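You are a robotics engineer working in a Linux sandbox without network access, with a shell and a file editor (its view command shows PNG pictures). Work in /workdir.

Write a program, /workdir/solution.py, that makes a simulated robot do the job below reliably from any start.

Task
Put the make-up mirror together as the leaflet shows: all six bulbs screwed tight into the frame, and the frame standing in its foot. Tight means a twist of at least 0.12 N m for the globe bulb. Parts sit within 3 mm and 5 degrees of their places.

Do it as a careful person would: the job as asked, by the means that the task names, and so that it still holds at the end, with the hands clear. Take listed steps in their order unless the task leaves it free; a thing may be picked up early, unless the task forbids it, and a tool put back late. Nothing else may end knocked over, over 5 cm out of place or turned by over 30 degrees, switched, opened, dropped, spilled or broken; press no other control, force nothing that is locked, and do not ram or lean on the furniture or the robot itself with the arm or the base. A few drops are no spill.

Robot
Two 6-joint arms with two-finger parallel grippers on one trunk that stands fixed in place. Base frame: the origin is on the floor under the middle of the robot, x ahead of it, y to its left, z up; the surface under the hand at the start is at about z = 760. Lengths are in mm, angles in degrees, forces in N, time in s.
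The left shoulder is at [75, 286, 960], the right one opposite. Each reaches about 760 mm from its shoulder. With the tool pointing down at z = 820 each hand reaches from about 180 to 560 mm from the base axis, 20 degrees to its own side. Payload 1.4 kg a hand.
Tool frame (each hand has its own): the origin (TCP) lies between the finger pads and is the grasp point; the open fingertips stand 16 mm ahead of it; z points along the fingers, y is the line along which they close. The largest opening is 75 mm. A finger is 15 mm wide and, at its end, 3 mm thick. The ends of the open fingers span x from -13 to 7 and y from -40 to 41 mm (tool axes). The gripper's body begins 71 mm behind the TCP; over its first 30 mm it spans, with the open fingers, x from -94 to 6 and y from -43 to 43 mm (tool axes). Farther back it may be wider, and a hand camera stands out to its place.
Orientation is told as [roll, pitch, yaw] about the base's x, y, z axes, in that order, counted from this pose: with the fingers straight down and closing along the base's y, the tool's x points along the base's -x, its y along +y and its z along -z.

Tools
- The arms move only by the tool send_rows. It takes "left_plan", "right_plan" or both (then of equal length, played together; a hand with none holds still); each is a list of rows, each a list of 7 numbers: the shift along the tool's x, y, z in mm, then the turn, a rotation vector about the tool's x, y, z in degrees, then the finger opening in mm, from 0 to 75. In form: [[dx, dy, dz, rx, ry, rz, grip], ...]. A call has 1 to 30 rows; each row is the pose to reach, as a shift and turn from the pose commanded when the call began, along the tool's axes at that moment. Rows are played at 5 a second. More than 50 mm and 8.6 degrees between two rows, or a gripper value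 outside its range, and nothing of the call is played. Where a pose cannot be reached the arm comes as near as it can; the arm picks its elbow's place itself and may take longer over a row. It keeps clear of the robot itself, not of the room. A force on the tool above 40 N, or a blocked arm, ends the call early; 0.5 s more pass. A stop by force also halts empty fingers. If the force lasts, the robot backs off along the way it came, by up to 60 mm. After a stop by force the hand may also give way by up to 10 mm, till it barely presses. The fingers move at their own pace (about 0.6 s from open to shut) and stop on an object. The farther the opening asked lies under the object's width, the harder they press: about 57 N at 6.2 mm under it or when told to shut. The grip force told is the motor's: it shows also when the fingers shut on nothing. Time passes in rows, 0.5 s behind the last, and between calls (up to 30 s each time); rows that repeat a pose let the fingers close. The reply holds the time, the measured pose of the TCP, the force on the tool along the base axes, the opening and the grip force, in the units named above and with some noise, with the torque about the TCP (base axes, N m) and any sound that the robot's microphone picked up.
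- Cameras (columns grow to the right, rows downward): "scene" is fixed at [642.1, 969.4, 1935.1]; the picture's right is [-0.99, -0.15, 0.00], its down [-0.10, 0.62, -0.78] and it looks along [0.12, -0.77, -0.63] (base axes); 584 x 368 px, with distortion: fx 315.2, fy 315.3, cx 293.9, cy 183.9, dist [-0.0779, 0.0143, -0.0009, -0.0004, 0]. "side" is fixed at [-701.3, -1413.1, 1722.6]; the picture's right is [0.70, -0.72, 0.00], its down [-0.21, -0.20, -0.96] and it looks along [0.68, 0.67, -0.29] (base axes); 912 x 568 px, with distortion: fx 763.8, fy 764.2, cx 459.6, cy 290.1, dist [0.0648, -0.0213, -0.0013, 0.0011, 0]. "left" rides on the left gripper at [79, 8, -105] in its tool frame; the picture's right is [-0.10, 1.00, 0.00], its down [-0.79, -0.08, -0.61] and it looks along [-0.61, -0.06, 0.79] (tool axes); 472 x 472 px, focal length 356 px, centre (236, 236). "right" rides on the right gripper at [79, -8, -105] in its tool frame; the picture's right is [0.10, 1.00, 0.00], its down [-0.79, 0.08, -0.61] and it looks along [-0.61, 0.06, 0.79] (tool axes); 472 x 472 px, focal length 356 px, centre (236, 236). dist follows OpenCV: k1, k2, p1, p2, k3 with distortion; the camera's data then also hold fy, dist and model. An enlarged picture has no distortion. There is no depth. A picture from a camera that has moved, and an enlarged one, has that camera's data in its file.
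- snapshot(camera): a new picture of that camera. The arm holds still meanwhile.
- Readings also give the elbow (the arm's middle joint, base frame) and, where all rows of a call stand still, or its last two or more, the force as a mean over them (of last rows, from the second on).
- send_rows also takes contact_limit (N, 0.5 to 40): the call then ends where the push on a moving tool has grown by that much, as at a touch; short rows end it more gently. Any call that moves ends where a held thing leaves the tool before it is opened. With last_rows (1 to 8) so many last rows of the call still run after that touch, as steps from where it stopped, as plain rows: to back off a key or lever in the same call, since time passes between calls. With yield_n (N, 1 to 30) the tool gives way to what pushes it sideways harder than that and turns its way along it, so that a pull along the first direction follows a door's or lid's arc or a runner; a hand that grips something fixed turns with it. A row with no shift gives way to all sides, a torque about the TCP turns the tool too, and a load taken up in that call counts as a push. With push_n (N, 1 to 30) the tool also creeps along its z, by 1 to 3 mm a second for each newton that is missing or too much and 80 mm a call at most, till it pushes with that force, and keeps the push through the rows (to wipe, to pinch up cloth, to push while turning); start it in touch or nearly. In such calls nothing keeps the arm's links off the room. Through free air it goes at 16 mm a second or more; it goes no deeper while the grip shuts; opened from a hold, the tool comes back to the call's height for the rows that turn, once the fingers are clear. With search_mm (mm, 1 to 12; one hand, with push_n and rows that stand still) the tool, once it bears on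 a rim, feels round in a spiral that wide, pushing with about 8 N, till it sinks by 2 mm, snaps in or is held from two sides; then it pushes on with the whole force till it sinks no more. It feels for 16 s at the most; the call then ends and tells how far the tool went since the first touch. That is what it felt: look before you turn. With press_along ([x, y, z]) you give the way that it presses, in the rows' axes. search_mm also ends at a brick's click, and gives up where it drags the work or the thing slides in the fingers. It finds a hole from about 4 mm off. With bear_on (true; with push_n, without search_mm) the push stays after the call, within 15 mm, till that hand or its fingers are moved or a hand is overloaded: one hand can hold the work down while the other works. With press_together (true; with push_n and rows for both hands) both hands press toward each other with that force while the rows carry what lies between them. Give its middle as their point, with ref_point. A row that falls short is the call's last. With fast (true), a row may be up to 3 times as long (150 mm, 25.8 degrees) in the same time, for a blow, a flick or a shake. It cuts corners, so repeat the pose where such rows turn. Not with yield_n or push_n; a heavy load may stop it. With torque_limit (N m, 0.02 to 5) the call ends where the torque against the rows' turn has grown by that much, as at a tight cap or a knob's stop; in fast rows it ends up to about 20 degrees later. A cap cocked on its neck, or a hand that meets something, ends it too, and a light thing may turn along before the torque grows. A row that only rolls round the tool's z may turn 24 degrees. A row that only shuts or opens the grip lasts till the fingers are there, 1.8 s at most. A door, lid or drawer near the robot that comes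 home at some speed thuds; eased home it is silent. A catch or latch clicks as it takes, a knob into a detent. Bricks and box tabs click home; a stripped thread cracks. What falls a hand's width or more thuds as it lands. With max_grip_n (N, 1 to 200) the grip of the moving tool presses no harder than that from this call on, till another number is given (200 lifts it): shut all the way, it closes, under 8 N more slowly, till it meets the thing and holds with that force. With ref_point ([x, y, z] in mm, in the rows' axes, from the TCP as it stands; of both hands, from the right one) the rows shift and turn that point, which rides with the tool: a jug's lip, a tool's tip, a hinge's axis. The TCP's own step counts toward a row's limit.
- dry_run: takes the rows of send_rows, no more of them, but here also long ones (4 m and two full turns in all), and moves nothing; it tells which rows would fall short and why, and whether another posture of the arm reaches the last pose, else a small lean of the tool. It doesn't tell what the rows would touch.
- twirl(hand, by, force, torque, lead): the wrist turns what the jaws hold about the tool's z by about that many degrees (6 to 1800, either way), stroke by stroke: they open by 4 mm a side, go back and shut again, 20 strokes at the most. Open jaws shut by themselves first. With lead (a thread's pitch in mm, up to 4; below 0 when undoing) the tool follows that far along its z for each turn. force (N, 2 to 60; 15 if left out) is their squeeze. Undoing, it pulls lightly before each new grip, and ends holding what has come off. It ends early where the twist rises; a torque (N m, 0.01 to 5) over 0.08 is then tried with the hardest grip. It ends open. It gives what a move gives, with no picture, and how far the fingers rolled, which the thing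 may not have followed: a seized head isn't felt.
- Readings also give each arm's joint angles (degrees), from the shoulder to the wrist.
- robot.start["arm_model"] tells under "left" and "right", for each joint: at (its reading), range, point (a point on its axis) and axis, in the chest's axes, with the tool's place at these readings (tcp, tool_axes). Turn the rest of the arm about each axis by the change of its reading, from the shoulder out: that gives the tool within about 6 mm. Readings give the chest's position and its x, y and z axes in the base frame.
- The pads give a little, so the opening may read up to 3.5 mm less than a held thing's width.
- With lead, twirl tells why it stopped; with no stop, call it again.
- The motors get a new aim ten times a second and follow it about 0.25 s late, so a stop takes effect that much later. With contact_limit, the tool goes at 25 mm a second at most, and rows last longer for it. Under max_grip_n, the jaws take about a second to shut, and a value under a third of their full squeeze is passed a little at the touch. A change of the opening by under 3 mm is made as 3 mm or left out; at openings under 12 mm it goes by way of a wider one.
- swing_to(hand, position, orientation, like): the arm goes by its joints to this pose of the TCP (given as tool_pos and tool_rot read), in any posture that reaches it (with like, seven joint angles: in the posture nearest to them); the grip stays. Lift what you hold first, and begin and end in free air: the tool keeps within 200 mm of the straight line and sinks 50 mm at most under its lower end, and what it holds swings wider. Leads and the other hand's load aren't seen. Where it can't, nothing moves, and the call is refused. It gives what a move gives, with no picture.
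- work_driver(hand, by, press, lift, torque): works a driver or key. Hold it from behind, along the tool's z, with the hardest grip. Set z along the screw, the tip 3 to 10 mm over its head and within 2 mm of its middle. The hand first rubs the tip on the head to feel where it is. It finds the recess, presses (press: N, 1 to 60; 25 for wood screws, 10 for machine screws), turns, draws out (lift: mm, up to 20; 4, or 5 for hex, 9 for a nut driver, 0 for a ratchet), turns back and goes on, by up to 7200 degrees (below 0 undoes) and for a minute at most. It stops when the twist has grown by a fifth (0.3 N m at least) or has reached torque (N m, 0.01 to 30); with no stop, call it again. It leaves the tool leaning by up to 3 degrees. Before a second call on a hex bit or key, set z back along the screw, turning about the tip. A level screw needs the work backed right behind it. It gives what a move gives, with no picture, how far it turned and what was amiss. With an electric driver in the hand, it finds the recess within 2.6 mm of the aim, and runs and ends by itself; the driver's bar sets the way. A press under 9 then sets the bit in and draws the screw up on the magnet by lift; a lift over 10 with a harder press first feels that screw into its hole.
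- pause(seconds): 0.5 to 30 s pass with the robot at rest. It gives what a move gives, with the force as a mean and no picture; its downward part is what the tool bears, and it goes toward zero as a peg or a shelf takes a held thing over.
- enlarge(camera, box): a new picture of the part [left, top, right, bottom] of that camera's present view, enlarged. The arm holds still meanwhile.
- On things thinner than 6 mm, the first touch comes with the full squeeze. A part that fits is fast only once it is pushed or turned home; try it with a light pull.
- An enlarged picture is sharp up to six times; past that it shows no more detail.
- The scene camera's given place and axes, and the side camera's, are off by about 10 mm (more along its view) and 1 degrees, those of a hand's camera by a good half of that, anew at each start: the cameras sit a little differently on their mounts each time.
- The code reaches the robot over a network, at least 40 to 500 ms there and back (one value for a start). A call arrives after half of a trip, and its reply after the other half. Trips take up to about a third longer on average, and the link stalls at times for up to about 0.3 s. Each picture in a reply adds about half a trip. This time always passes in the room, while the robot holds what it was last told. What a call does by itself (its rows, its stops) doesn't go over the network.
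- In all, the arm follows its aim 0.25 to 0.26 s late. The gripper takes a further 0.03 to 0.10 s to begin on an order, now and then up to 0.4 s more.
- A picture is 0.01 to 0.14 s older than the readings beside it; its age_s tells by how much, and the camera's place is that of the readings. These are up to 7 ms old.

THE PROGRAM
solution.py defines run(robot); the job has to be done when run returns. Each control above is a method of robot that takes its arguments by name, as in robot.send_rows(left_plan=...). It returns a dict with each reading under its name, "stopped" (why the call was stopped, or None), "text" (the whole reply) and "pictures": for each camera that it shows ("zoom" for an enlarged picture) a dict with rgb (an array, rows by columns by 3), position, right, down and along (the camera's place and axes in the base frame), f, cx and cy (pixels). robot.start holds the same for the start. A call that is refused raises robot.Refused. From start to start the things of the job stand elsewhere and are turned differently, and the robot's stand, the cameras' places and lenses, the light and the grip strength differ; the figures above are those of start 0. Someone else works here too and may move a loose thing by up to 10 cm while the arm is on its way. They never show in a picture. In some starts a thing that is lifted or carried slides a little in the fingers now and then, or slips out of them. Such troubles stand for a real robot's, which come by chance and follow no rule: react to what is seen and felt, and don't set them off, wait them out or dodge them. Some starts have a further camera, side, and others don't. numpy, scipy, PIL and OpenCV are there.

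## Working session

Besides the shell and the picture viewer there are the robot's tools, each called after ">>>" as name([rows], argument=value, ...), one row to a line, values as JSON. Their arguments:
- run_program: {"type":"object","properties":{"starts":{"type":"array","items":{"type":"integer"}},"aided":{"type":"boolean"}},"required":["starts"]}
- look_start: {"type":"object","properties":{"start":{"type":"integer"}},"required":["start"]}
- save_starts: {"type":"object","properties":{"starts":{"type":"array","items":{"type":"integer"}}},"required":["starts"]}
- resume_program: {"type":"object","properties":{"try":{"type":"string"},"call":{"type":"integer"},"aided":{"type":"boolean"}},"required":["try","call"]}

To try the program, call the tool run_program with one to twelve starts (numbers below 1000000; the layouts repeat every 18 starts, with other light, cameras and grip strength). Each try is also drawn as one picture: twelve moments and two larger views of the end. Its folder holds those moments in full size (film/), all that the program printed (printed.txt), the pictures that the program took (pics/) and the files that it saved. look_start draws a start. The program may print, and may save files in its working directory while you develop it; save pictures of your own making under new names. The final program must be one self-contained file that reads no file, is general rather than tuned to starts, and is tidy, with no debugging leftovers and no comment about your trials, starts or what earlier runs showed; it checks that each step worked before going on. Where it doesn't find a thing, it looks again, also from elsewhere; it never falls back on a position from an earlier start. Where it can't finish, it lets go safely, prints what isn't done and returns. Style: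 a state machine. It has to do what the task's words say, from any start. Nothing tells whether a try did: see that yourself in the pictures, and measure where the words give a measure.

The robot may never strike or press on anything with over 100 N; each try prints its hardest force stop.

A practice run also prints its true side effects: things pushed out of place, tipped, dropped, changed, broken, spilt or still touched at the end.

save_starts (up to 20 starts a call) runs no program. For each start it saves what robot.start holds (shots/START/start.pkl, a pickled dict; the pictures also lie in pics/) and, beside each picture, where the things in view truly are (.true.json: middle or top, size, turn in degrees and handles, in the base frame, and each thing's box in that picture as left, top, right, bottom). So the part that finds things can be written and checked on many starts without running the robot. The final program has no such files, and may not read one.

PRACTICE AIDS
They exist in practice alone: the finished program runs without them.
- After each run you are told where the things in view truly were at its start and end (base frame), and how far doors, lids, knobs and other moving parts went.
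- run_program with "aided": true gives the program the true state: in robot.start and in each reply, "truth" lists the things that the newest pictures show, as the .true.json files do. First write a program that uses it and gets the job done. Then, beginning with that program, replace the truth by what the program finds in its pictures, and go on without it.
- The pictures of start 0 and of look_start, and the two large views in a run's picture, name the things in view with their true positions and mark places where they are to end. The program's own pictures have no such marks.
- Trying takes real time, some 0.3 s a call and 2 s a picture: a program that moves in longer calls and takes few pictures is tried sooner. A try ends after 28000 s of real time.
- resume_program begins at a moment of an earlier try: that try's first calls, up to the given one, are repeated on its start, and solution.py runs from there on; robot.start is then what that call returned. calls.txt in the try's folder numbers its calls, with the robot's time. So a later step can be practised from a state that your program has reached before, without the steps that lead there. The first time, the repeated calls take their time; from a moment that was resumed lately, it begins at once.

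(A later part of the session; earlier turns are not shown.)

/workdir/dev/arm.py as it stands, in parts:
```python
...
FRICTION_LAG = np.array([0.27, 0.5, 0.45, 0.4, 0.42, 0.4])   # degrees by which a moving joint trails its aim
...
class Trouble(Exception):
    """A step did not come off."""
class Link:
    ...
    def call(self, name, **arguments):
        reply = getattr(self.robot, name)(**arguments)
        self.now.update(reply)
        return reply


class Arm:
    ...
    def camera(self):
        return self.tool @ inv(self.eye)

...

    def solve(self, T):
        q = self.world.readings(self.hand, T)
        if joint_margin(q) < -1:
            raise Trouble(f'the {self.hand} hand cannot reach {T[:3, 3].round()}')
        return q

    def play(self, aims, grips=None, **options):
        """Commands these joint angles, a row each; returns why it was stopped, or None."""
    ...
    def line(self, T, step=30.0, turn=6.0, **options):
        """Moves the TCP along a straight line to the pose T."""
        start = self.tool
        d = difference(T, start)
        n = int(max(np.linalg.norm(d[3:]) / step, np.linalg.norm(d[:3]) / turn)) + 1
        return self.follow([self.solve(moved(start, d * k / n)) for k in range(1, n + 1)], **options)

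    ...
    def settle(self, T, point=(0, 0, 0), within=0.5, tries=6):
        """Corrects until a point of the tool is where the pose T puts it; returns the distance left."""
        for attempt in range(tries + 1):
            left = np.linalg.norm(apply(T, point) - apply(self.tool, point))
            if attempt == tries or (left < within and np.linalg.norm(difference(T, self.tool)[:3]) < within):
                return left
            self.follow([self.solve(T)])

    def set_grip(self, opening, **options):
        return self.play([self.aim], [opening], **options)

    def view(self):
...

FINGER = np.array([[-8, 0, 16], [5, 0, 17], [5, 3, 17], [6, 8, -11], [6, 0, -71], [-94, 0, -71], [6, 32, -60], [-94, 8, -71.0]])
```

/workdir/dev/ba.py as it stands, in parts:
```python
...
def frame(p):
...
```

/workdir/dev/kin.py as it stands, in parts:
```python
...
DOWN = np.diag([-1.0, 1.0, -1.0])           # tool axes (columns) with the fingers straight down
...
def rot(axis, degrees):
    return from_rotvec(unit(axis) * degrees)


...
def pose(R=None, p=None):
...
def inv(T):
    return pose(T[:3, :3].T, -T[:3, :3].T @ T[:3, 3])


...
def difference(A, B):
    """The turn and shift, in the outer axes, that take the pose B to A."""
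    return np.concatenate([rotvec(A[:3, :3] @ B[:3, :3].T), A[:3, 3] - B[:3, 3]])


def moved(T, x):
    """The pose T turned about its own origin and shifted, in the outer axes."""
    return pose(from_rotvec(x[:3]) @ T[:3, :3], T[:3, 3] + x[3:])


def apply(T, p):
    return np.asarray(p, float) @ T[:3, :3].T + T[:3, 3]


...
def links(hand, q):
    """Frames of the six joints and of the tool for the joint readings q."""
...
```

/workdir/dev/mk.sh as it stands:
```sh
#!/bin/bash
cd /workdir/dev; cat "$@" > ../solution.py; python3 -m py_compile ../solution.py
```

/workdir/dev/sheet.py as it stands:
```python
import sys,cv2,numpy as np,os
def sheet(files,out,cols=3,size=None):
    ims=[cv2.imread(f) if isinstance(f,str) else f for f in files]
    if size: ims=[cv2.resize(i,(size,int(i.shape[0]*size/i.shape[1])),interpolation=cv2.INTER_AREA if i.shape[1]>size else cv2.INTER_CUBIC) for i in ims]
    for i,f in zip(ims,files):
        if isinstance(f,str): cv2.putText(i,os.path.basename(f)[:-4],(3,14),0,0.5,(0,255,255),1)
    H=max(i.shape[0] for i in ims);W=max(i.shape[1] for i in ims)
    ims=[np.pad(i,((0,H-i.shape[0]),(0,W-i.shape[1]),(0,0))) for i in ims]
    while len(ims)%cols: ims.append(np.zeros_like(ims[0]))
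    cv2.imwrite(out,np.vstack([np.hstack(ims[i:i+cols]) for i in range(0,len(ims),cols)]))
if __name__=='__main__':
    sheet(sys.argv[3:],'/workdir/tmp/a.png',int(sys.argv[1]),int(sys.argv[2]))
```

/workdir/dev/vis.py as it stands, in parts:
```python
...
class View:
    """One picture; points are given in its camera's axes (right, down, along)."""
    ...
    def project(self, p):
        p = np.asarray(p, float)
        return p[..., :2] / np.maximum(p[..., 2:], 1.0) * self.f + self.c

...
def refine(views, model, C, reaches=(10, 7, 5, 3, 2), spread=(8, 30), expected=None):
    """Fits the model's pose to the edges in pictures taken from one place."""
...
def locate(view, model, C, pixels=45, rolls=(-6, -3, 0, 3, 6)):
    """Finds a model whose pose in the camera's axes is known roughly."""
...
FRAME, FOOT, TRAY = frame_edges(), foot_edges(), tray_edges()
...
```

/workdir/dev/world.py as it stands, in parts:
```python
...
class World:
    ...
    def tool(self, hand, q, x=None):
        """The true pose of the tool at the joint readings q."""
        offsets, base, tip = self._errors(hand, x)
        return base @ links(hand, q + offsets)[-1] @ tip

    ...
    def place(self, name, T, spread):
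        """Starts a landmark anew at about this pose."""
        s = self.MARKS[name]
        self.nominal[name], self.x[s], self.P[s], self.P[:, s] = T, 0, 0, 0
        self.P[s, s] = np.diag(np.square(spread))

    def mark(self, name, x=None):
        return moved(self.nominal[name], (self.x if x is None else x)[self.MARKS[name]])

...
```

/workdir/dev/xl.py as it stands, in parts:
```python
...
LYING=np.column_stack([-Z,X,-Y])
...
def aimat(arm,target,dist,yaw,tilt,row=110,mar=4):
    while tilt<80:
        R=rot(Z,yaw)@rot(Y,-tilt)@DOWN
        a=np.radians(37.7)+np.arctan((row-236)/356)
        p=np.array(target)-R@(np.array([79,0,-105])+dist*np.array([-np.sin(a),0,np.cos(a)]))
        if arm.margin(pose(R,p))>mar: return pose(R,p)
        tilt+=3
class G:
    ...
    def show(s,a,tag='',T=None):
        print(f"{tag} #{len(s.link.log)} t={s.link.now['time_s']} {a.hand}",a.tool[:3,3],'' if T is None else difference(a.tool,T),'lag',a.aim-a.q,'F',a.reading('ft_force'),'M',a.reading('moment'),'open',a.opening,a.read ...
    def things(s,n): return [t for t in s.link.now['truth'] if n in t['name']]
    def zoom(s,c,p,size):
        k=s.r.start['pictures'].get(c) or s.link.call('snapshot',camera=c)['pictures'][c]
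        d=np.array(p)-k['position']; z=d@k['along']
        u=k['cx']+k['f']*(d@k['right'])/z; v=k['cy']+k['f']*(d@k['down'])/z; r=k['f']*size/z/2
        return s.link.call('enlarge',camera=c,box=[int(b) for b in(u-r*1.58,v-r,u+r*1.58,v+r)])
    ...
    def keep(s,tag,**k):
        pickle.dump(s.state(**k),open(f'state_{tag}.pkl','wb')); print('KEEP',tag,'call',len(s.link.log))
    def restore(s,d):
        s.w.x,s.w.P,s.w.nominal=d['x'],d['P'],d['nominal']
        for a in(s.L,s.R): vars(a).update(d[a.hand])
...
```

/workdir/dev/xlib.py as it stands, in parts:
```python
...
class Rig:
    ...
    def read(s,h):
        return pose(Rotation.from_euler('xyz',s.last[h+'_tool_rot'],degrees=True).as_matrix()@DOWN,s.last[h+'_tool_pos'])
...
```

View /workdir/tmp/a.png

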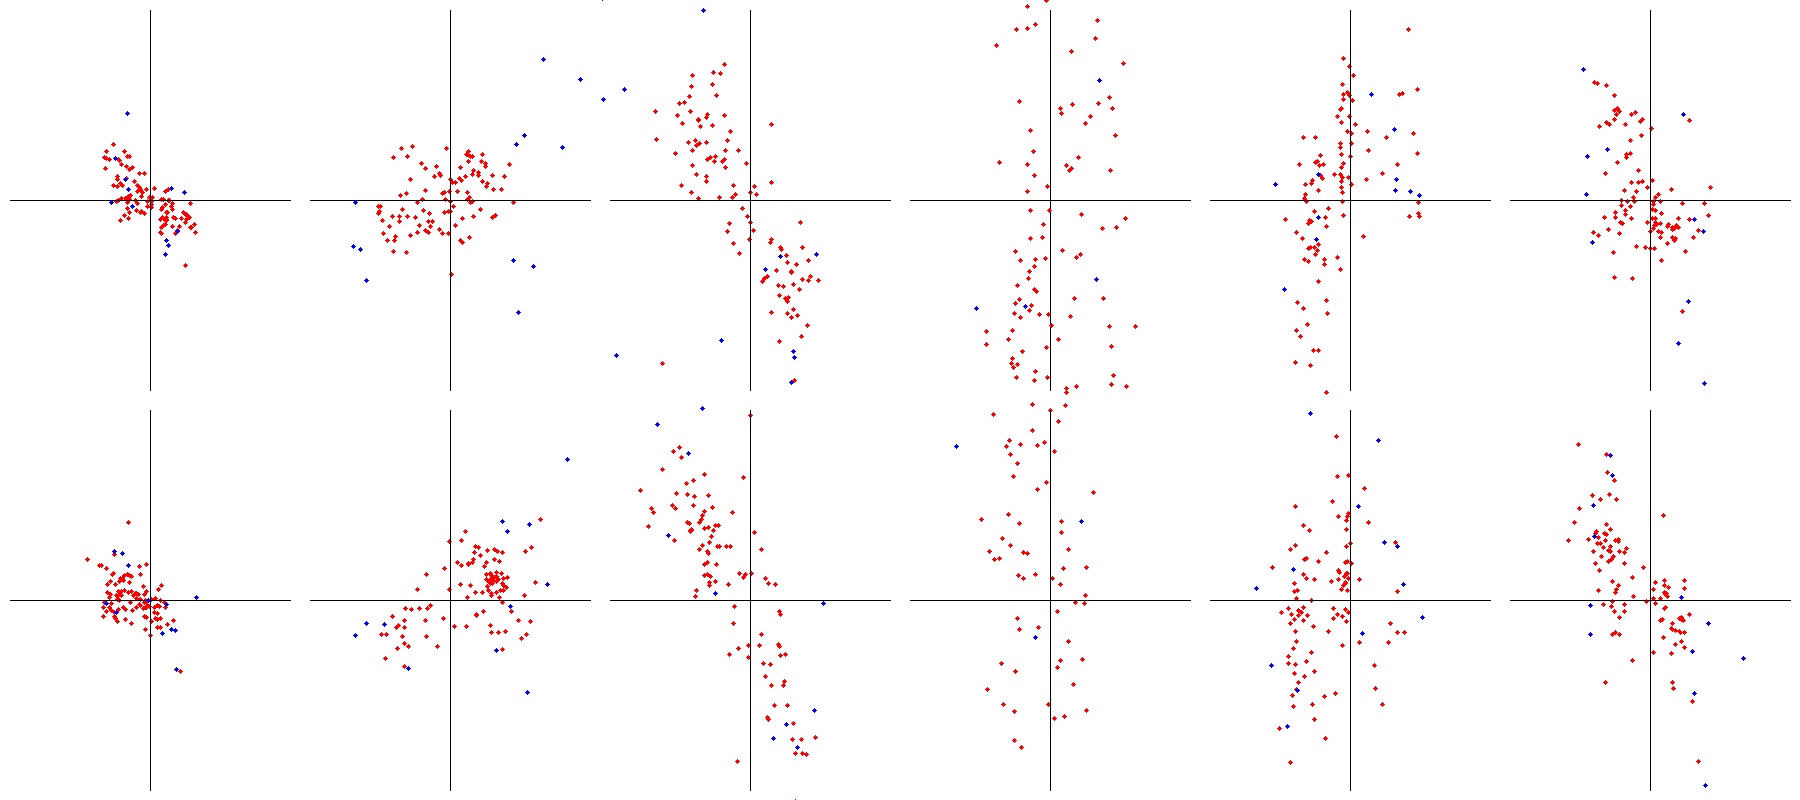

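```bash
cd /workdir/dev && cat > sh.sh <<'E'
#!/bin/bash
# sh.sh RUN COLS SIZE python-slice-or-list   (indices into the run's own pictures, start pictures left out)
cd /workdir/dev; python3 - "$@" <<'P'
import sys,glob,numpy as np
from sheet import sheet
d=glob.glob(f'/workdir/runs/{int(sys.argv[1].split("_")[0]):03d}_start{sys.argv[1].split("_")[1] if "_" in sys.argv[1] else "*"}')[0]
f=sorted([x for x in glob.glob(d+'/pics/*.png') if '/000_' not in x],key=lambda x:int(x.split('/')[-1].split('_')[0]))
if len(sys.argv)>5: f=[x for x in f if sys.argv[5] in x.split('/')[-1]]
print(len(f),'pics')
sheet(list(eval('np.array(f)[np.r_['+sys.argv[4]+']]').tolist()),'/workdir/tmp/a.png',int(sys.argv[2]),int(sys.argv[3]))
P
E
chmod +x sh.sh; ./sh.sh 7 4 470 '10,11,13,16,17,18,19,20,21,22'; head -30 ../runs/007_start0/calls.txt
```

```text
23 pics
1 0.1 s snapshot
2 1.0 s snapshot
3 4.9 s send_rows
4 5.1 s snapshot
5 7.3 s send_rows
6 7.5 s snapshot
7 8.5 s send_rows
8 8.7 s snapshot
9 11.7 s send_rows
10 13.8 s send_rows
11 13.9 s snapshot
12 16.4 s send_rows
13 16.5 s snapshot
14 18.7 s send_rows
15 18.8 s snapshot
16 21.6 s send_rows
17 21.8 s snapshot
18 24.3 s send_rows
19 24.5 s snapshot
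20 26.4 s send_rows
21 27.2 s send_rows
22 28.1 s send_rows
23 28.9 s send_rows
24 29.8 s send_rows
25 29.9 s snapshot
26 31.8 s send_rows
27 32.6 s send_rows
28 33.4 s send_rows
29 34.4 s send_rows
30 34.5 s snapshot
```

View /workdir/tmp/a.png

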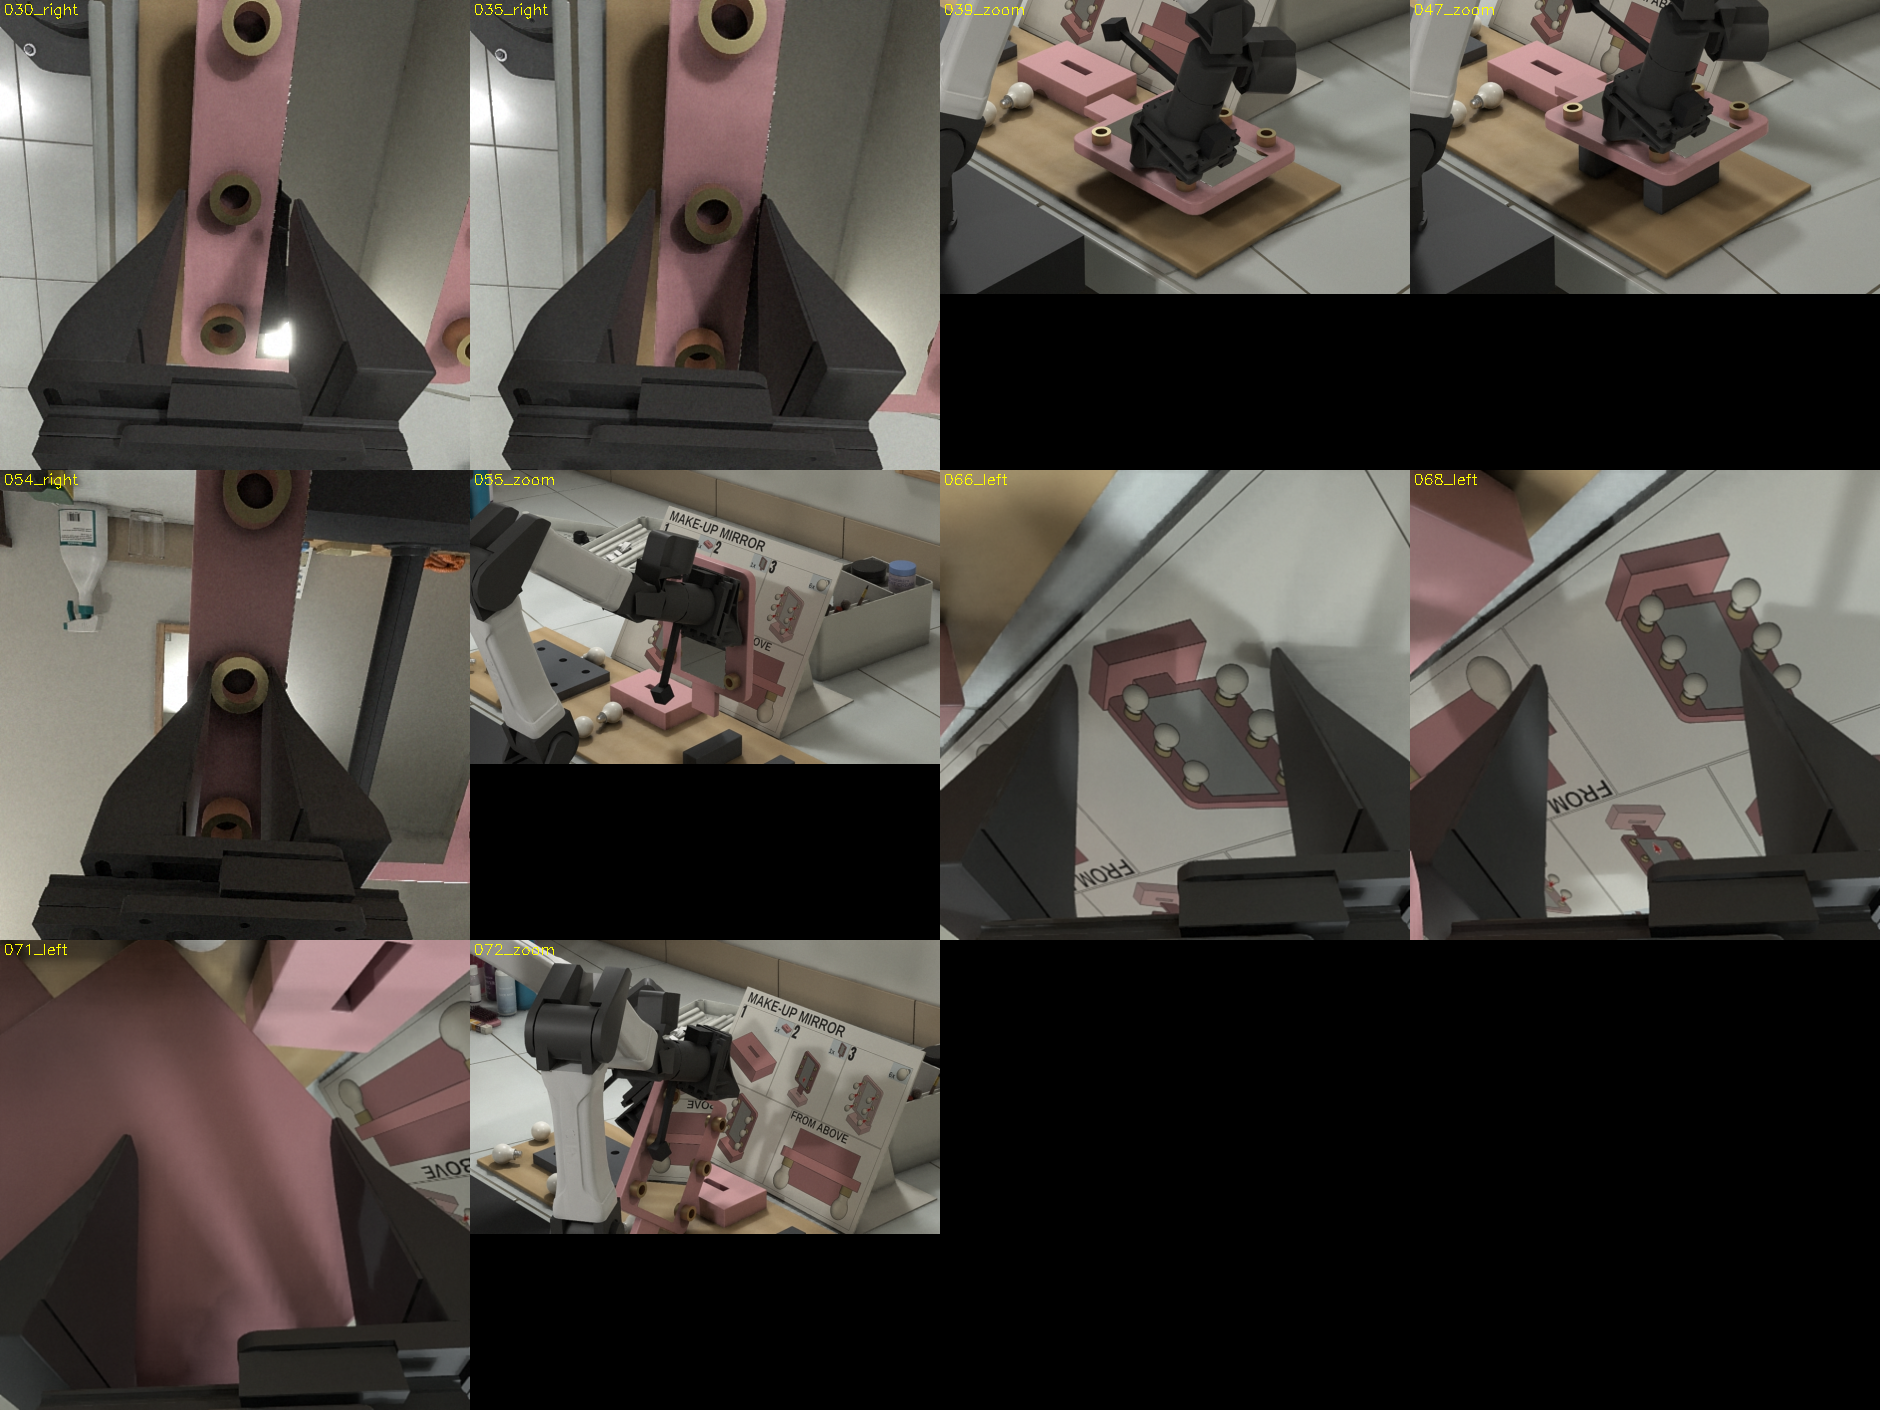

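```bash
cd /workdir/dev
cat > space.py <<'E'


# ---------------------------------------------------------------- clearance

FINGER = np.array([[-8, 0, 16], [5, 0, 17], [5, 3, 17], [6, 8, -11],
                   [6, 0, -71], [-94, 0, -71], [6, 32, -60], [-94, 8, -71.0]])


def hand_balls(opening):
    """Balls (x, y, z, radius) that cover the gripper and its camera, in the tool's axes."""
    finger = np.vstack([np.linspace(FINGER[a], FINGER[b], n) for a, b, n in ((0, 5, 12), (2, 3, 4), (3, 6, 5), (0, 6, 6))])
    finger = np.column_stack([finger + [0, opening / 2, 0], np.full(len(finger), 2.0)])
    body = [[x, y, -86, 16] for x in (-80, -44, -8) for y in (-42, -14, 14, 42)]
    rest = [[-44, 0, -125, 38], [-44, 0, -166, 48], [20, 0, -108, 12], [50, 0, -110, 12], [85, 0, -113, 26]]
    return np.vstack([finger, finger * [1, -1, 1, 1], body, rest])


def placed(T, balls):
    return np.column_stack([apply(T, balls[:, :3]), balls[:, 3]])


def limb_balls(hand, q):
    """Balls that cover the upper arm and forearm, in the base frame."""
    shoulder, elbow, wrist = (T[:3, 3] for T in links(hand, q)[1:4])
    centres = np.vstack([np.linspace(shoulder, elbow, 5), np.linspace(elbow, wrist, 6)])
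    return np.column_stack([centres, np.full(len(centres), 45.0)])


class Box:
    def __init__(self, T, low, high):
        self.inverse, self.middle, self.half = inv(T), np.add(low, high) / 2, np.subtract(high, low) / 2

    def gap(self, balls):
        d = abs(apply(self.inverse, balls[:, :3]) - self.middle) - self.half
        return (np.linalg.norm(np.maximum(d, 0), axis=1) + np.minimum(d.max(1), 0) - balls[:, 3]).min()


class Balls:
    def __init__(self, balls):
        self.balls = np.asarray(balls, float).reshape(-1, 4)

    def gap(self, balls):
        d = np.linalg.norm(balls[:, None, :3] - self.balls[:, :3], axis=-1) - balls[:, 3:] - self.balls[:, 3]
        return d.min(initial=999.0)
E
python3 - <<'E'
s=open('arm.py').read()
s=s[:s.index('\n\nFINGER = ')]
s=s.replace('''    def solve(self, T):''','''    def balls(self, q=None, opening=None):
        q = self.q if q is None else q
        hand = hand_balls(self.grip if opening is None else opening)
        return np.vstack([placed(self.world.tool(self.hand, q), hand), limb_balls(self.hand, q)])

    def gap(self, q, solids, opening=None):
        balls = self.balls(q, opening)
        return min(solid.gap(balls) for solid in solids)

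    def solve(self, T):''')
open('arm.py','w').write(s)
s=open('xl.py').read()
s=s.replace('''    def things(s,n)''','''    def solids(s,a,frame=None):
        O=s.w.nominal['foot']; o=s.R if a is s.L else s.L
        out=[Box(O,(-230,-900,-100),(900,900,0)),Box(O@pose(rot(Y,15),(68,0,-9)),(0,-215,0),(200,215,290)),Box(s.w.mark('foot'),(-45,-70,0),(45,70,32)),Balls(o.balls())]
        if frame is not None: out+=[Box(frame,(-21,-90,-105),(8,90,105)),Box(frame,(-6,-25,-150),(6,25,0))]
        return out
    def swing(s,a,T,frame=None,**kw):
        S=s.solids(a,frame); gp=[min(a.gap(q,[x]) for q in np.linspace(a.q,a.solve(T),15)) for x in S]
        if min(gp)<10: print('  GAP',a.hand,np.array(gp))
        if min(gp)<0: raise Trouble('collision')
        return a.swing(T,**kw)
    def things(s,n)''')
open('xl.py','w').write(s)
E
cat > res.sh <<'E'
#!/bin/bash
cd /workdir/dev; python3 - "$@" <<'P'
import sys,glob,base64
d=glob.glob(f'/workdir/runs/{int(sys.argv[1].split("_")[0]):03d}_start{sys.argv[1].split("_")[1] if "_" in sys.argv[1] else "*"}')[0]
open('st.py','w').write('import base64,pickle\nSTATE=pickle.loads(base64.b64decode(%r))\n'%base64.b64encode(open(f'{d}/state_{sys.argv[2]}.pkl','rb').read()))
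P
E
chmod +x res.sh
cat > e3.py <<'E'
def main(g):
    L,R,w=g.L,g.R,g.w
    fr=np.array(g.things('frame')[0]['centre']); B=fr+[0,238,0]
    sp=[.2,.2,.3,1,1,.5]
    w.place('frame',pose(LYING,(fr[0],fr[1]-22.5,812)),sp); w.place('foot',pose(None,(B[0]+60,B[1],769)),sp)
    L.view();R.view()
    F=w.mark('frame')[:3,3]; O=w.mark('foot')[:3,3]+[0,0,20]
    for yaw,tilt in((30,10),(0,30),(-50,10)):
        g.swing(R,aimat(R,F,290,yaw,tilt,130)); g.mark(R,'frame')
    g.swing(R,aimat(R,O,300,50,30)); g.mark(R,'foot')
    g.swing(R,aimat(R,F,290,-50,10,130)); g.mark(R,'frame')
    for yaw,tilt in((-60,35),(-20,30),(-50,10),(-70,45)):
        g.swing(L,aimat(L,O,300,yaw,tilt)); g.mark(L,'foot')
    g.swing(L,aimat(L,O+[0,0,30],360,-55,45,row=110)); g.mark(L,'foot')
    GR=pose(rot(Y,-70)@DOWN,(0,0,0)); GR[:3,3]=np.array([-10.3,-68,0])-GR[:3,:3]@[-1.5,0,15.5]
    T=w.mark('frame')@GR
    R.grip=45.
    R.swing(moved(T,[0,0,0,0,0,70])); g.mark(R,'frame')
    T=w.mark('frame')@GR
    R.line(moved(T,[0,0,0,0,0,20]),step=15); g.mark(R,'frame'); T=w.mark('frame')@GR
    R.line(T,step=6); R.settle(T,within=1,tries=2); g.show(R,'down',T)
    g.keep('atcollar')
    R.set_grip(0); g.show(R,'shut',T)
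    f=locate(R.view(),FRAME,inv(R.camera)@w.mark('frame')); H=inv(R.eye)@f.C; print('inhand',f.share,f.count,difference(inv(H),GR))
    R.line(moved(T,[0,0,0,0,0,55]),step=15)
    M=pose(rot(Y,-50)@LYING,(0,0,0)); M[:3,3]=np.array([B[0]-20,B[1]-250,945])-M[:3,:3]@[-15,-68,0]
    R.swing(M@GR,step=20,turn=4)
    S=pose(None,(B[0]+45,B[1]-150,985))
    R.swing(S@GR,step=20,turn=4); g.show(R,'stand',S@GR)
    S=w.mark('foot')@pose(None,(0,0,32+150+15))
    R.line(moved(S,[0,0,0,0,0,10])@inv(H),step=20); R.line(S@inv(H),step=5); R.settle(S@inv(H),within=1,tries=2); g.show(R,'over',S@inv(H))
    g.keep('over',H=H)
    for i in range(3):
        v=L.view(); g.mark(L,'foot',v)
        f=locate(v,FRAME,inv(L.camera)@R.tool@H); o=locate(v,FOOT,inv(L.camera)@w.mark('foot'))
        print('seen',f.share,f.count,o.share,difference(inv(o.C)@f.C@pose(None,(0,0,-150)),pose(None,(0,0,32))),'believed',difference(inv(w.mark('foot'))@R.tool@H@pose(None,(0,0,-150)),pose(None,(0,0,32))))
        uv=v.project(apply(o.C,(0,0,45))); g.link.call('enlarge',camera='left',box=[int(x) for x in(*(uv-90),*(uv+90))])
        if i<2: g.swing(L,aimat(L,O+[0,0,30],360,(-40,-80)[i],45,row=110),R.tool@H)
    g.zoom('side',S[:3,3],450)
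    g.keep('seen',H=H)
E
./mk.sh kin.py vis.py space.py world.py arm.py xl.py e3.py
```

```text
(no output)
```

>>> run_program(starts=[0], aided=true)

```text
start 0: the program crashed; ended at 61 s after 43 calls; force stops 0; side effects: glam frame is still touched; picture: runs/008_start0/film.png
truly, at the start (base frame, mm): pink mirror frame middle [415.0, -308.0, 818.0], turned 180.0 degrees; globe bulb middle [417.0, 321.0, 782.0], turned 10.0 degrees; globe bulb middle [315.0, 122.0, 783.0], turned -58.0 degrees; globe bulb middle [320.0, 279.0, 785.0], turned 38.0 degrees; globe bulb middle [499.0, 134.0, 783.0], turned 52.0 degrees; globe bulb middle [381.0, -57.0, 786.0], turned 96.0 degrees; globe bulb middle [317.0, -59.0, 786.0], turned -93.0 degrees; mirror kit board middle [415.0, -70.0, 782.0], turned -90.0 degrees; pink mirror foot middle [475.0, -70.0, 785.0], turned -90.0 degrees; mirror kit leaflet middle [643.0, -70.0, 893.0], turned -90.0 degrees
truly, at the end (base frame, mm): pink mirror frame middle [467.0, -69.0, 940.0], turned -90.0 degrees; globe bulb middle [417.0, 321.0, 782.0], turned 10.0 degrees; globe bulb middle [315.0, 122.0, 783.0], turned -58.0 degrees; globe bulb middle [320.0, 279.0, 785.0], turned 38.0 degrees; globe bulb middle [499.0, 134.0, 783.0], turned 52.0 degrees; globe bulb middle [381.0, -57.0, 786.0], turned 96.0 degrees; globe bulb middle [317.0, -59.0, 786.0], turned -93.0 degrees; pink mirror foot middle [475.0, -70.0, 785.0], turned -90.0 degrees; mirror kit board middle [415.0, -70.0, 782.0], turned -90.0 degrees; mirror kit leaflet middle [643.0, -70.0, 893.0], turned -90.0 degrees; eye pencil middle [769.0, -168.0, 835.0], turned -89.0 degrees; lip crayon middle [794.0, -167.0, 827.0],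 turned -91.0 degrees; lipstick cap middle [787.0, -69.0, 816.0], turned 172.0 degrees; blusher brush middle [814.0, -171.0, 833.0], turned -89.0 degrees; lipstick cap middle [788.0, -44.0, 806.0], turned 174.0 degrees; lipstick cap middle [812.0, -47.0, 808.0], turned 169.0 degrees
09  0.55 -2.34  0.51]
  mark #24 right frame share 0.86 n 285 dist 4.4 res [ 0.39  0.12 -0.24 -0.57 -0.28  0.16]
  mark #26 right frame share 0.74 n 139 dist 2.9 res [-0.08 -0.57 -0.15 -0.12 -0.83 -0.3 ]
down #29 t=39.2 right [ 347.21 -334.8   838.04] [ 0.3  -0.08 -0.15  0.28  0.61  0.81] lag [0.25 0.71 0.67 0.06 0.74 0.54] F [2.9, -2.8, 2.8] M [-0.07, -0.16, -0.03] open 45.1 0.1
KEEP atcollar call 29
shut #30 t=40.8 right [ 345.83 -333.91  838.13] [ 0.51  0.48 -0.35 -1.1   1.5   0.91] lag [ 0.21  0.62  0.7  -0.41  0.74  0.28] F [0.7, -0.8, 3.9] M [-0.12, -0.04, -0.03] open 22.4 57.3
inhand 0.6767676767676768 67 [ 0.32  1.09 -0.48 -2.21  0.27  0.2 ]
stand #34 t=52.5 right [ 429.9  -282.93  980.65] [ 0.1   1.77  2.33 -4.72  5.07 -8.24] lag [ 0.37 -1.26 -0.54 -4.28  0.11  0.42] F [-0.8, -1.7, -2.7] M [-0.16, 0.11, 0.05] open 22.4 57.1
over #38 t=57.5 right [ 447.86 -136.6   968.69] [ 0.1   0.08  0.01  0.22 -0.07 -1.72] lag [-0.27 -1.55 -0.53 -4.08  0.18  1.01] F [4.3, 2.2, -1.0] M [-0.2, 0.18, 0.03] open 22.4 57.2
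KEEP over call 38
  mark #39 left foot share 0.77 n 154 dist 3.0 res [ 0.11  0.02  0.07 -0.7   0.01 -1.44]
seen 0.7344110854503464 318 0.7738693467336684 [-0.58  1.12 -0.23 -5.34  0.42 11.78] believed [ 0.11  0.09  0.01 -0.01  0.2  13.36]
  mark #42 left foot share 0.85 n 154 dist 1.9 res [-0.21 -0.12 -0.11  1.51 -0.45 -1.17]
seen 0.6764044943820224 301 0.8461538461538461 [-0.38  1.37  0.24 -7.09  1.68 12.63] believed [ 0.11  0.09 -0.08  0.12 -0.53 13.17]
KEEP end call 42
Traceback (most recent call last):
  File "solution.py", line 672, in run
    try: main(g)
         ~~~~^^^
  File "solution.py", line 710, in main
    uv=v.project(apply(o.C,(0,0,45))); g.link.call('enlarge',camera='left',box=[int(x) for x in(*(uv-90),*(uv+90))])
                                       ~~~~~~~~~~~^^^^^^^^^^^^^^^^^^^^^^^^^^^^^^^^^^^^^^^^^^^^^^^^^^^^^^^^^^^^^^^^^^
  File "solution.py", line 624, in call
    r=super().call(name,**kw)
  File "solution.py", line 497, in call
    reply = getattr(self.robot, name)(**arguments)
Refused: -2 is not a number from 0 to 472
```

```bash
cd /workdir/dev && head -24 ../runs/008_start0/printed.txt | cut -c1-150; ./sh.sh 8 3 600 '-3:0' ; ./sh.sh 8 3 620 '-3,-2,-1'
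```

```text
  mark #4 right frame share 0.82 n 354 dist 0.7 res [-0.02  0.   -0.01 -0.   -0.01  0.01]
  mark #6 right frame share 0.78 n 370 dist 2.3 res [ 0.05  0.01  0.08  0.32  0.02 -0.01]
  mark #8 right frame share 0.89 n 369 dist 2.4 res [ 0.07  0.02  0.16 -0.25 -0.1  -0.14]
  mark #10 right foot share 0.98 n 207 dist 2.7 res [-0.06  0.22  0.03 -0.18  0.07  0.37]
  mark #12 right frame share 0.87 n 361 dist 3.0 res [-0.03  0.02 -0.19  0.05 -0.95 -0.31]
  mark #14 left foot share 0.99 n 211 dist 1.2 res [ 0.01 -0.06  0.04  0.04 -0.01 -0.01]
  mark #16 left foot share 0.95 n 200 dist 2.2 res [ 0.11  0.23  0.03 -0.41 -0.14  0.33]
  mark #18 left foot share 1.00 n 191 dist 0.8 res [0.09 0.13 0.04 0.04 0.08 0.06]
  mark #20 left foot share 0.98 n 203 dist 2.2 res [-0.   -0.11 -0.    0.03 -0.18  0.62]
  mark #22 left foot share 0.98 n 195 dist 4.2 res [-0.03  0.03 -0.09  0.55 -2.34  0.51]
  mark #24 right frame share 0.86 n 285 dist 4.4 res [ 0.39  0.12 -0.24 -0.57 -0.28  0.16]
  mark #26 right frame share 0.74 n 139 dist 2.9 res [-0.08 -0.57 -0.15 -0.12 -0.83 -0.3 ]
down #29 t=39.2 right [ 347.21 -334.8   838.04] [ 0.3  -0.08 -0.15  0.28  0.61  0.81] lag [0.25 0.71 0.67 0.06 0.74 0.54] F [2.9, -2.8, 2.8] M [-0.07,
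KEEP atcollar call 29
shut #30 t=40.8 right [ 345.83 -333.91  838.13] [ 0.51  0.48 -0.35 -1.1   1.5   0.91] lag [ 0.21  0.62  0.7  -0.41  0.74  0.28] F [0.7, -0.8, 3.9] M [
inhand 0.6767676767676768 67 [ 0.32  1.09 -0.48 -2.21  0.27  0.2 ]
stand #34 t=52.5 right [ 429.9  -282.93  980.65] [ 0.1   1.77  2.33 -4.72  5.07 -8.24] lag [ 0.37 -1.26 -0.54 -4.28  0.11  0.42] F [-0.8, -1.7, -2.7] 
over #38 t=57.5 right [ 447.86 -136.6   968.69] [ 0.1   0.08  0.01  0.22 -0.07 -1.72] lag [-0.27 -1.55 -0.53 -4.08  0.18  1.01] F [4.3, 2.2, -1.0] M [
KEEP over call 38
  mark #39 left foot share 0.77 n 154 dist 3.0 res [ 0.11  0.02  0.07 -0.7   0.01 -1.44]
seen 0.7344110854503464 318 0.7738693467336684 [-0.58  1.12 -0.23 -5.34  0.42 11.78] believed [ 0.11  0.09  0.01 -0.01  0.2  13.36]
  mark #42 left foot share 0.85 n 154 dist 1.9 res [-0.21 -0.12 -0.11  1.51 -0.45 -1.17]
seen 0.6764044943820224 301 0.8461538461538461 [-0.38  1.37  0.24 -7.09  1.68 12.63] believed [ 0.11  0.09 -0.08  0.12 -0.53 13.17]
KEEP end call 42
18 pics
18 pics
```

View /workdir/tmp/a.png

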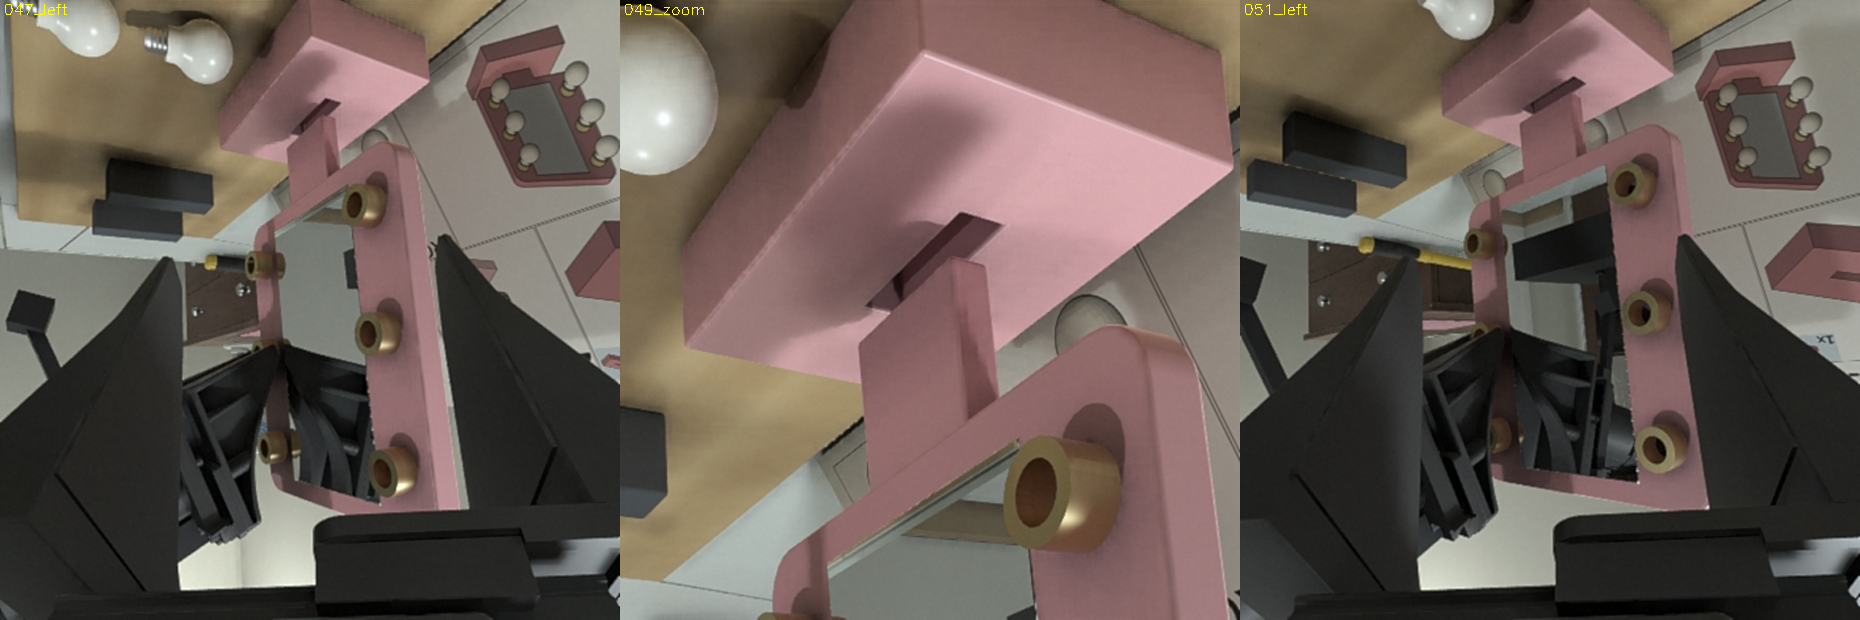

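```bash
cd /workdir/dev && ./res.sh 8 over && cat >> xl.py <<'E'
def enl(g,a,v,p,half):
    uv=np.clip(v.project(apply(inv(a.camera),p)),half,472-half)
    return View(g.link.call('enlarge',camera=a.hand,box=[int(x) for x in(*(uv-half),*(uv+half))])['pictures']['zoom'])
E
cat > e4.py <<'E'
def main(g):
    L,R,w=g.L,g.R,g.w
    g.restore(STATE); H=STATE['H']
    TIP=pose(None,(0,0,-150))
    def see():
        nonlocal H
        v=L.view(); z=enl(g,L,v,w.mark('foot')[:3,3]+[0,0,45],90)
        f=locate(v,FRAME,inv(L.camera)@R.tool@H); o=locate(v,FOOT,inv(L.camera)@w.mark('foot'))
        f2=refine([v,z],FRAME,f.C,(4,3,2,2)); o2=refine([v,z],FOOT,o.C,(4,3,2,2))
        print('seen',f'{f.share:.2f} {o.share:.2f}',difference(inv(o.C)@f.C@TIP,pose(None,(0,0,32))),'zoom',difference(inv(o2.C)@f2.C@TIP,pose(None,(0,0,32))),'ekf',difference(inv(w.mark('foot'))@L.camera@f2.C@TIP,pose(None,(0,0,32))))
        H=inv(R.tool)@w.mark('foot')@inv(o2.C)@f2.C
    def at(h): return w.mark('foot')@pose(None,(0,0,182+h))@inv(H)
    for h in(10,6,4):
        see(); R.line(at(h),step=4); R.settle(at(h),apply(H,(0,0,-150)),within=.6,tries=3); g.show(R,'at',at(h))
    see(); R.settle(at(3),apply(H,(0,0,-150)),within=.6,tries=3); g.show(R,'at',at(3))
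    g.keep('hover',H=H)
    start=R.tool
    for h in(-3,-9,-15,-21,-27,-33,-39):
        q0=R.solve(start); T=moved(start,[0,0,0,0,0,h-3]); q1=R.solve(T)
        if h==-3: base=R.aim-R.q-R.way*FRICTION_LAG
        R.way=np.sign(q1-q0)
        R.play([(R.aim+q1+base+R.way*FRICTION_LAG)/2,q1+base+R.way*FRICTION_LAG]); g.show(R,f'down{h}',T)
        if R.tool[2,3]-T[2,3]>10: break
    see()
    g.keep('in',H=H)
    g.zoom('side',w.mark('foot')[:3,3]+[0,0,100],400)
E
./mk.sh kin.py vis.py space.py world.py arm.py xl.py st.py e4.py
```

```text
(no output)
```

>>> resume_program(try="008_start0", call=38, aided=true)

```text
start 0: the program ran to its end; ended at 78 s after 30 calls; force stops 0; side effects: glam frame is still touched; picture: runs/009_start0/film.png
truly, at the start (base frame, mm): pink mirror frame middle [415.0, -308.0, 818.0], turned 180.0 degrees; globe bulb middle [417.0, 321.0, 782.0], turned 10.0 degrees; globe bulb middle [315.0, 122.0, 783.0], turned -58.0 degrees; globe bulb middle [320.0, 279.0, 785.0], turned 38.0 degrees; globe bulb middle [499.0, 134.0, 783.0], turned 52.0 degrees; globe bulb middle [381.0, -57.0, 786.0], turned 96.0 degrees; globe bulb middle [317.0, -59.0, 786.0], turned -93.0 degrees; mirror kit board middle [415.0, -70.0, 782.0], turned -90.0 degrees; pink mirror foot middle [475.0, -70.0, 785.0], turned -90.0 degrees; mirror kit leaflet middle [643.0, -70.0, 893.0], turned -90.0 degrees
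truly, at the end (base frame, mm): pink mirror frame middle [473.0, -69.0, 928.0], turned -90.0 degrees; globe bulb middle [417.0, 321.0, 782.0], turned 10.0 degrees; globe bulb middle [315.0, 122.0, 783.0], turned -58.0 degrees; globe bulb middle [320.0, 279.0, 785.0], turned 38.0 degrees; globe bulb middle [499.0, 134.0, 783.0], turned 52.0 degrees; globe bulb middle [381.0, -57.0, 786.0], turned 96.0 degrees; globe bulb middle [317.0, -59.0, 786.0], turned -93.0 degrees; pink mirror foot middle [475.0, -70.0, 785.0], turned -90.0 degrees; mirror kit board middle [415.0, -70.0, 782.0], turned -90.0 degrees; mirror kit leaflet middle [643.0, -70.0, 893.0], turned -90.0 degrees; eye pencil middle [769.0, -168.0, 835.0], turned -89.0 degrees; lip crayon middle [794.0, -167.0, 827.0], turned -91.0 degrees; lipstick cap middle [787.0, -69.0, 816.0], turned 172.0 degrees; blusher brush middle [814.0, -171.0, 833.0], turned -89.0 degrees; lipstick cap middle [788.0, -44.0, 806.0], turned 174.0 degrees; lipstick cap middle [812.0, -47.0, 808.0], turned 169.0 degrees
seen 0.74 0.77 [-0.52  1.15 -0.17 -5.37  0.32 11.83] zoom [-0.59  1.18 -0.16 -5.37  1.27 12.47] ekf [-0.47  1.09 -0.24 -6.26 -0.17  9.32]
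at #6 t=62.1 right [ 448.98 -137.28  963.71] [-0.26  0.36  0.78 -1.34  2.14 -1.31] lag [-0.09 -1.51 -1.36 -3.76  0.04  0.55] F [0.2, -0.5, -3.1] M [-0.2, 0.09, -0.07] open 22.4 57.1
seen 0.74 0.79 [-0.34  0.6   0.64 -3.18 -0.19  7.45] zoom [-0.3   0.6   0.84 -3.45  0.93  7.68] ekf [-0.22  0.42  0.75 -4.22 -0.55  4.45]
at #12 t=66.3 right [ 450.52 -137.27  962.61] [ 0.06 -0.14  0.27  0.72  1.39  1.2 ] lag [ 0.2  -1.45 -1.44 -3.65 -0.1   0.8 ] F [-2.6, -4.3, -5.4] M [-0.21, 0.07, 0.07] open 22.4 56.8
seen 0.75 0.87 [ 0.23 -0.19  0.04  1.39  1.02  7.66] zoom [ 0.22 -0.19  0.16  1.19  1.76  7.75] ekf [ 0.31 -0.35  0.08  0.45  0.34  4.56]
at #18 t=70.5 right [ 449.35 -139.4   958.82] [-0.17  0.04 -0.37 -0.3  -1.03 -0.39] lag [ 0.42 -0.43 -1.19 -3.7   0.69  0.91] F [2.1, 1.6, -3.3] M [-0.14, 0.09, -0.05] open 22.4 57.0
seen 0.75 0.76 [-0.33 -0.14 -0.53  0.35 -2.83  3.03] zoom [-0.24  0.   -0.3  -0.31 -1.21  3.39] ekf [-0.14 -0.12 -0.39 -1.06 -2.42  0.23]
at #23 t=73.7 right [ 450.23 -138.43  957.43] [ 0.09  0.18  0.25  0.22  0.55 -0.7 ] lag [-0.31 -0.44 -0.15 -4.93 -0.1   0.84] F [-2.4, 0.0, 0.2] M [-0.27, 0.13, -0.07] open 22.4 56.9
KEEP hover call 23
down-3 #24 t=74.8 right [ 449.67 -137.06  953.82] [ 0.48 -0.66 -0.09 -0.57  1.37  2.38] lag [-0.06 -0.15 -0.46 -4.22  0.4   1.4 ] F [1.7, 0.4, 0.3] M [-0.24, 0.29, 0.13] open 22.4 56.9
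down-9 #25 t=75.8 right [ 451.49 -136.65  953.82] [ 1.08 -1.65 -0.2   1.25  1.78  8.38] lag [ 0.01  0.31 -0.34 -3.63  0.34  1.41] F [-0.6, -1.2, 2.4] M [-0.22, 0.37, 0.16] open 22.4 56.6
down-15 #26 t=76.9 right [ 454.22 -136.13  953.82] [ 1.61 -2.67 -0.6   3.99  2.3  14.39] lag [ 0.02  0.51  0.05 -3.11 -0.08  1.36] F [-2.0, -1.1, 3.1] M [-0.16, 0.4, 0.2] open 22.4 57.1
seen 0.73 0.70 [ 0.26  1.75 -0.36  0.79  1.09 -0.41] zoom [ 0.13  1.52 -0.31  0.89  1.22 -0.59] ekf [ 0.26  1.56 -0.34  0.11  0.73 -3.53]
KEEP in call 28
KEEP end call 30
```

```bash
cd /workdir/dev && ./sh.sh 9 3 620 '-6,-5,-4,-2,-1'
```

```text
12 pics
```

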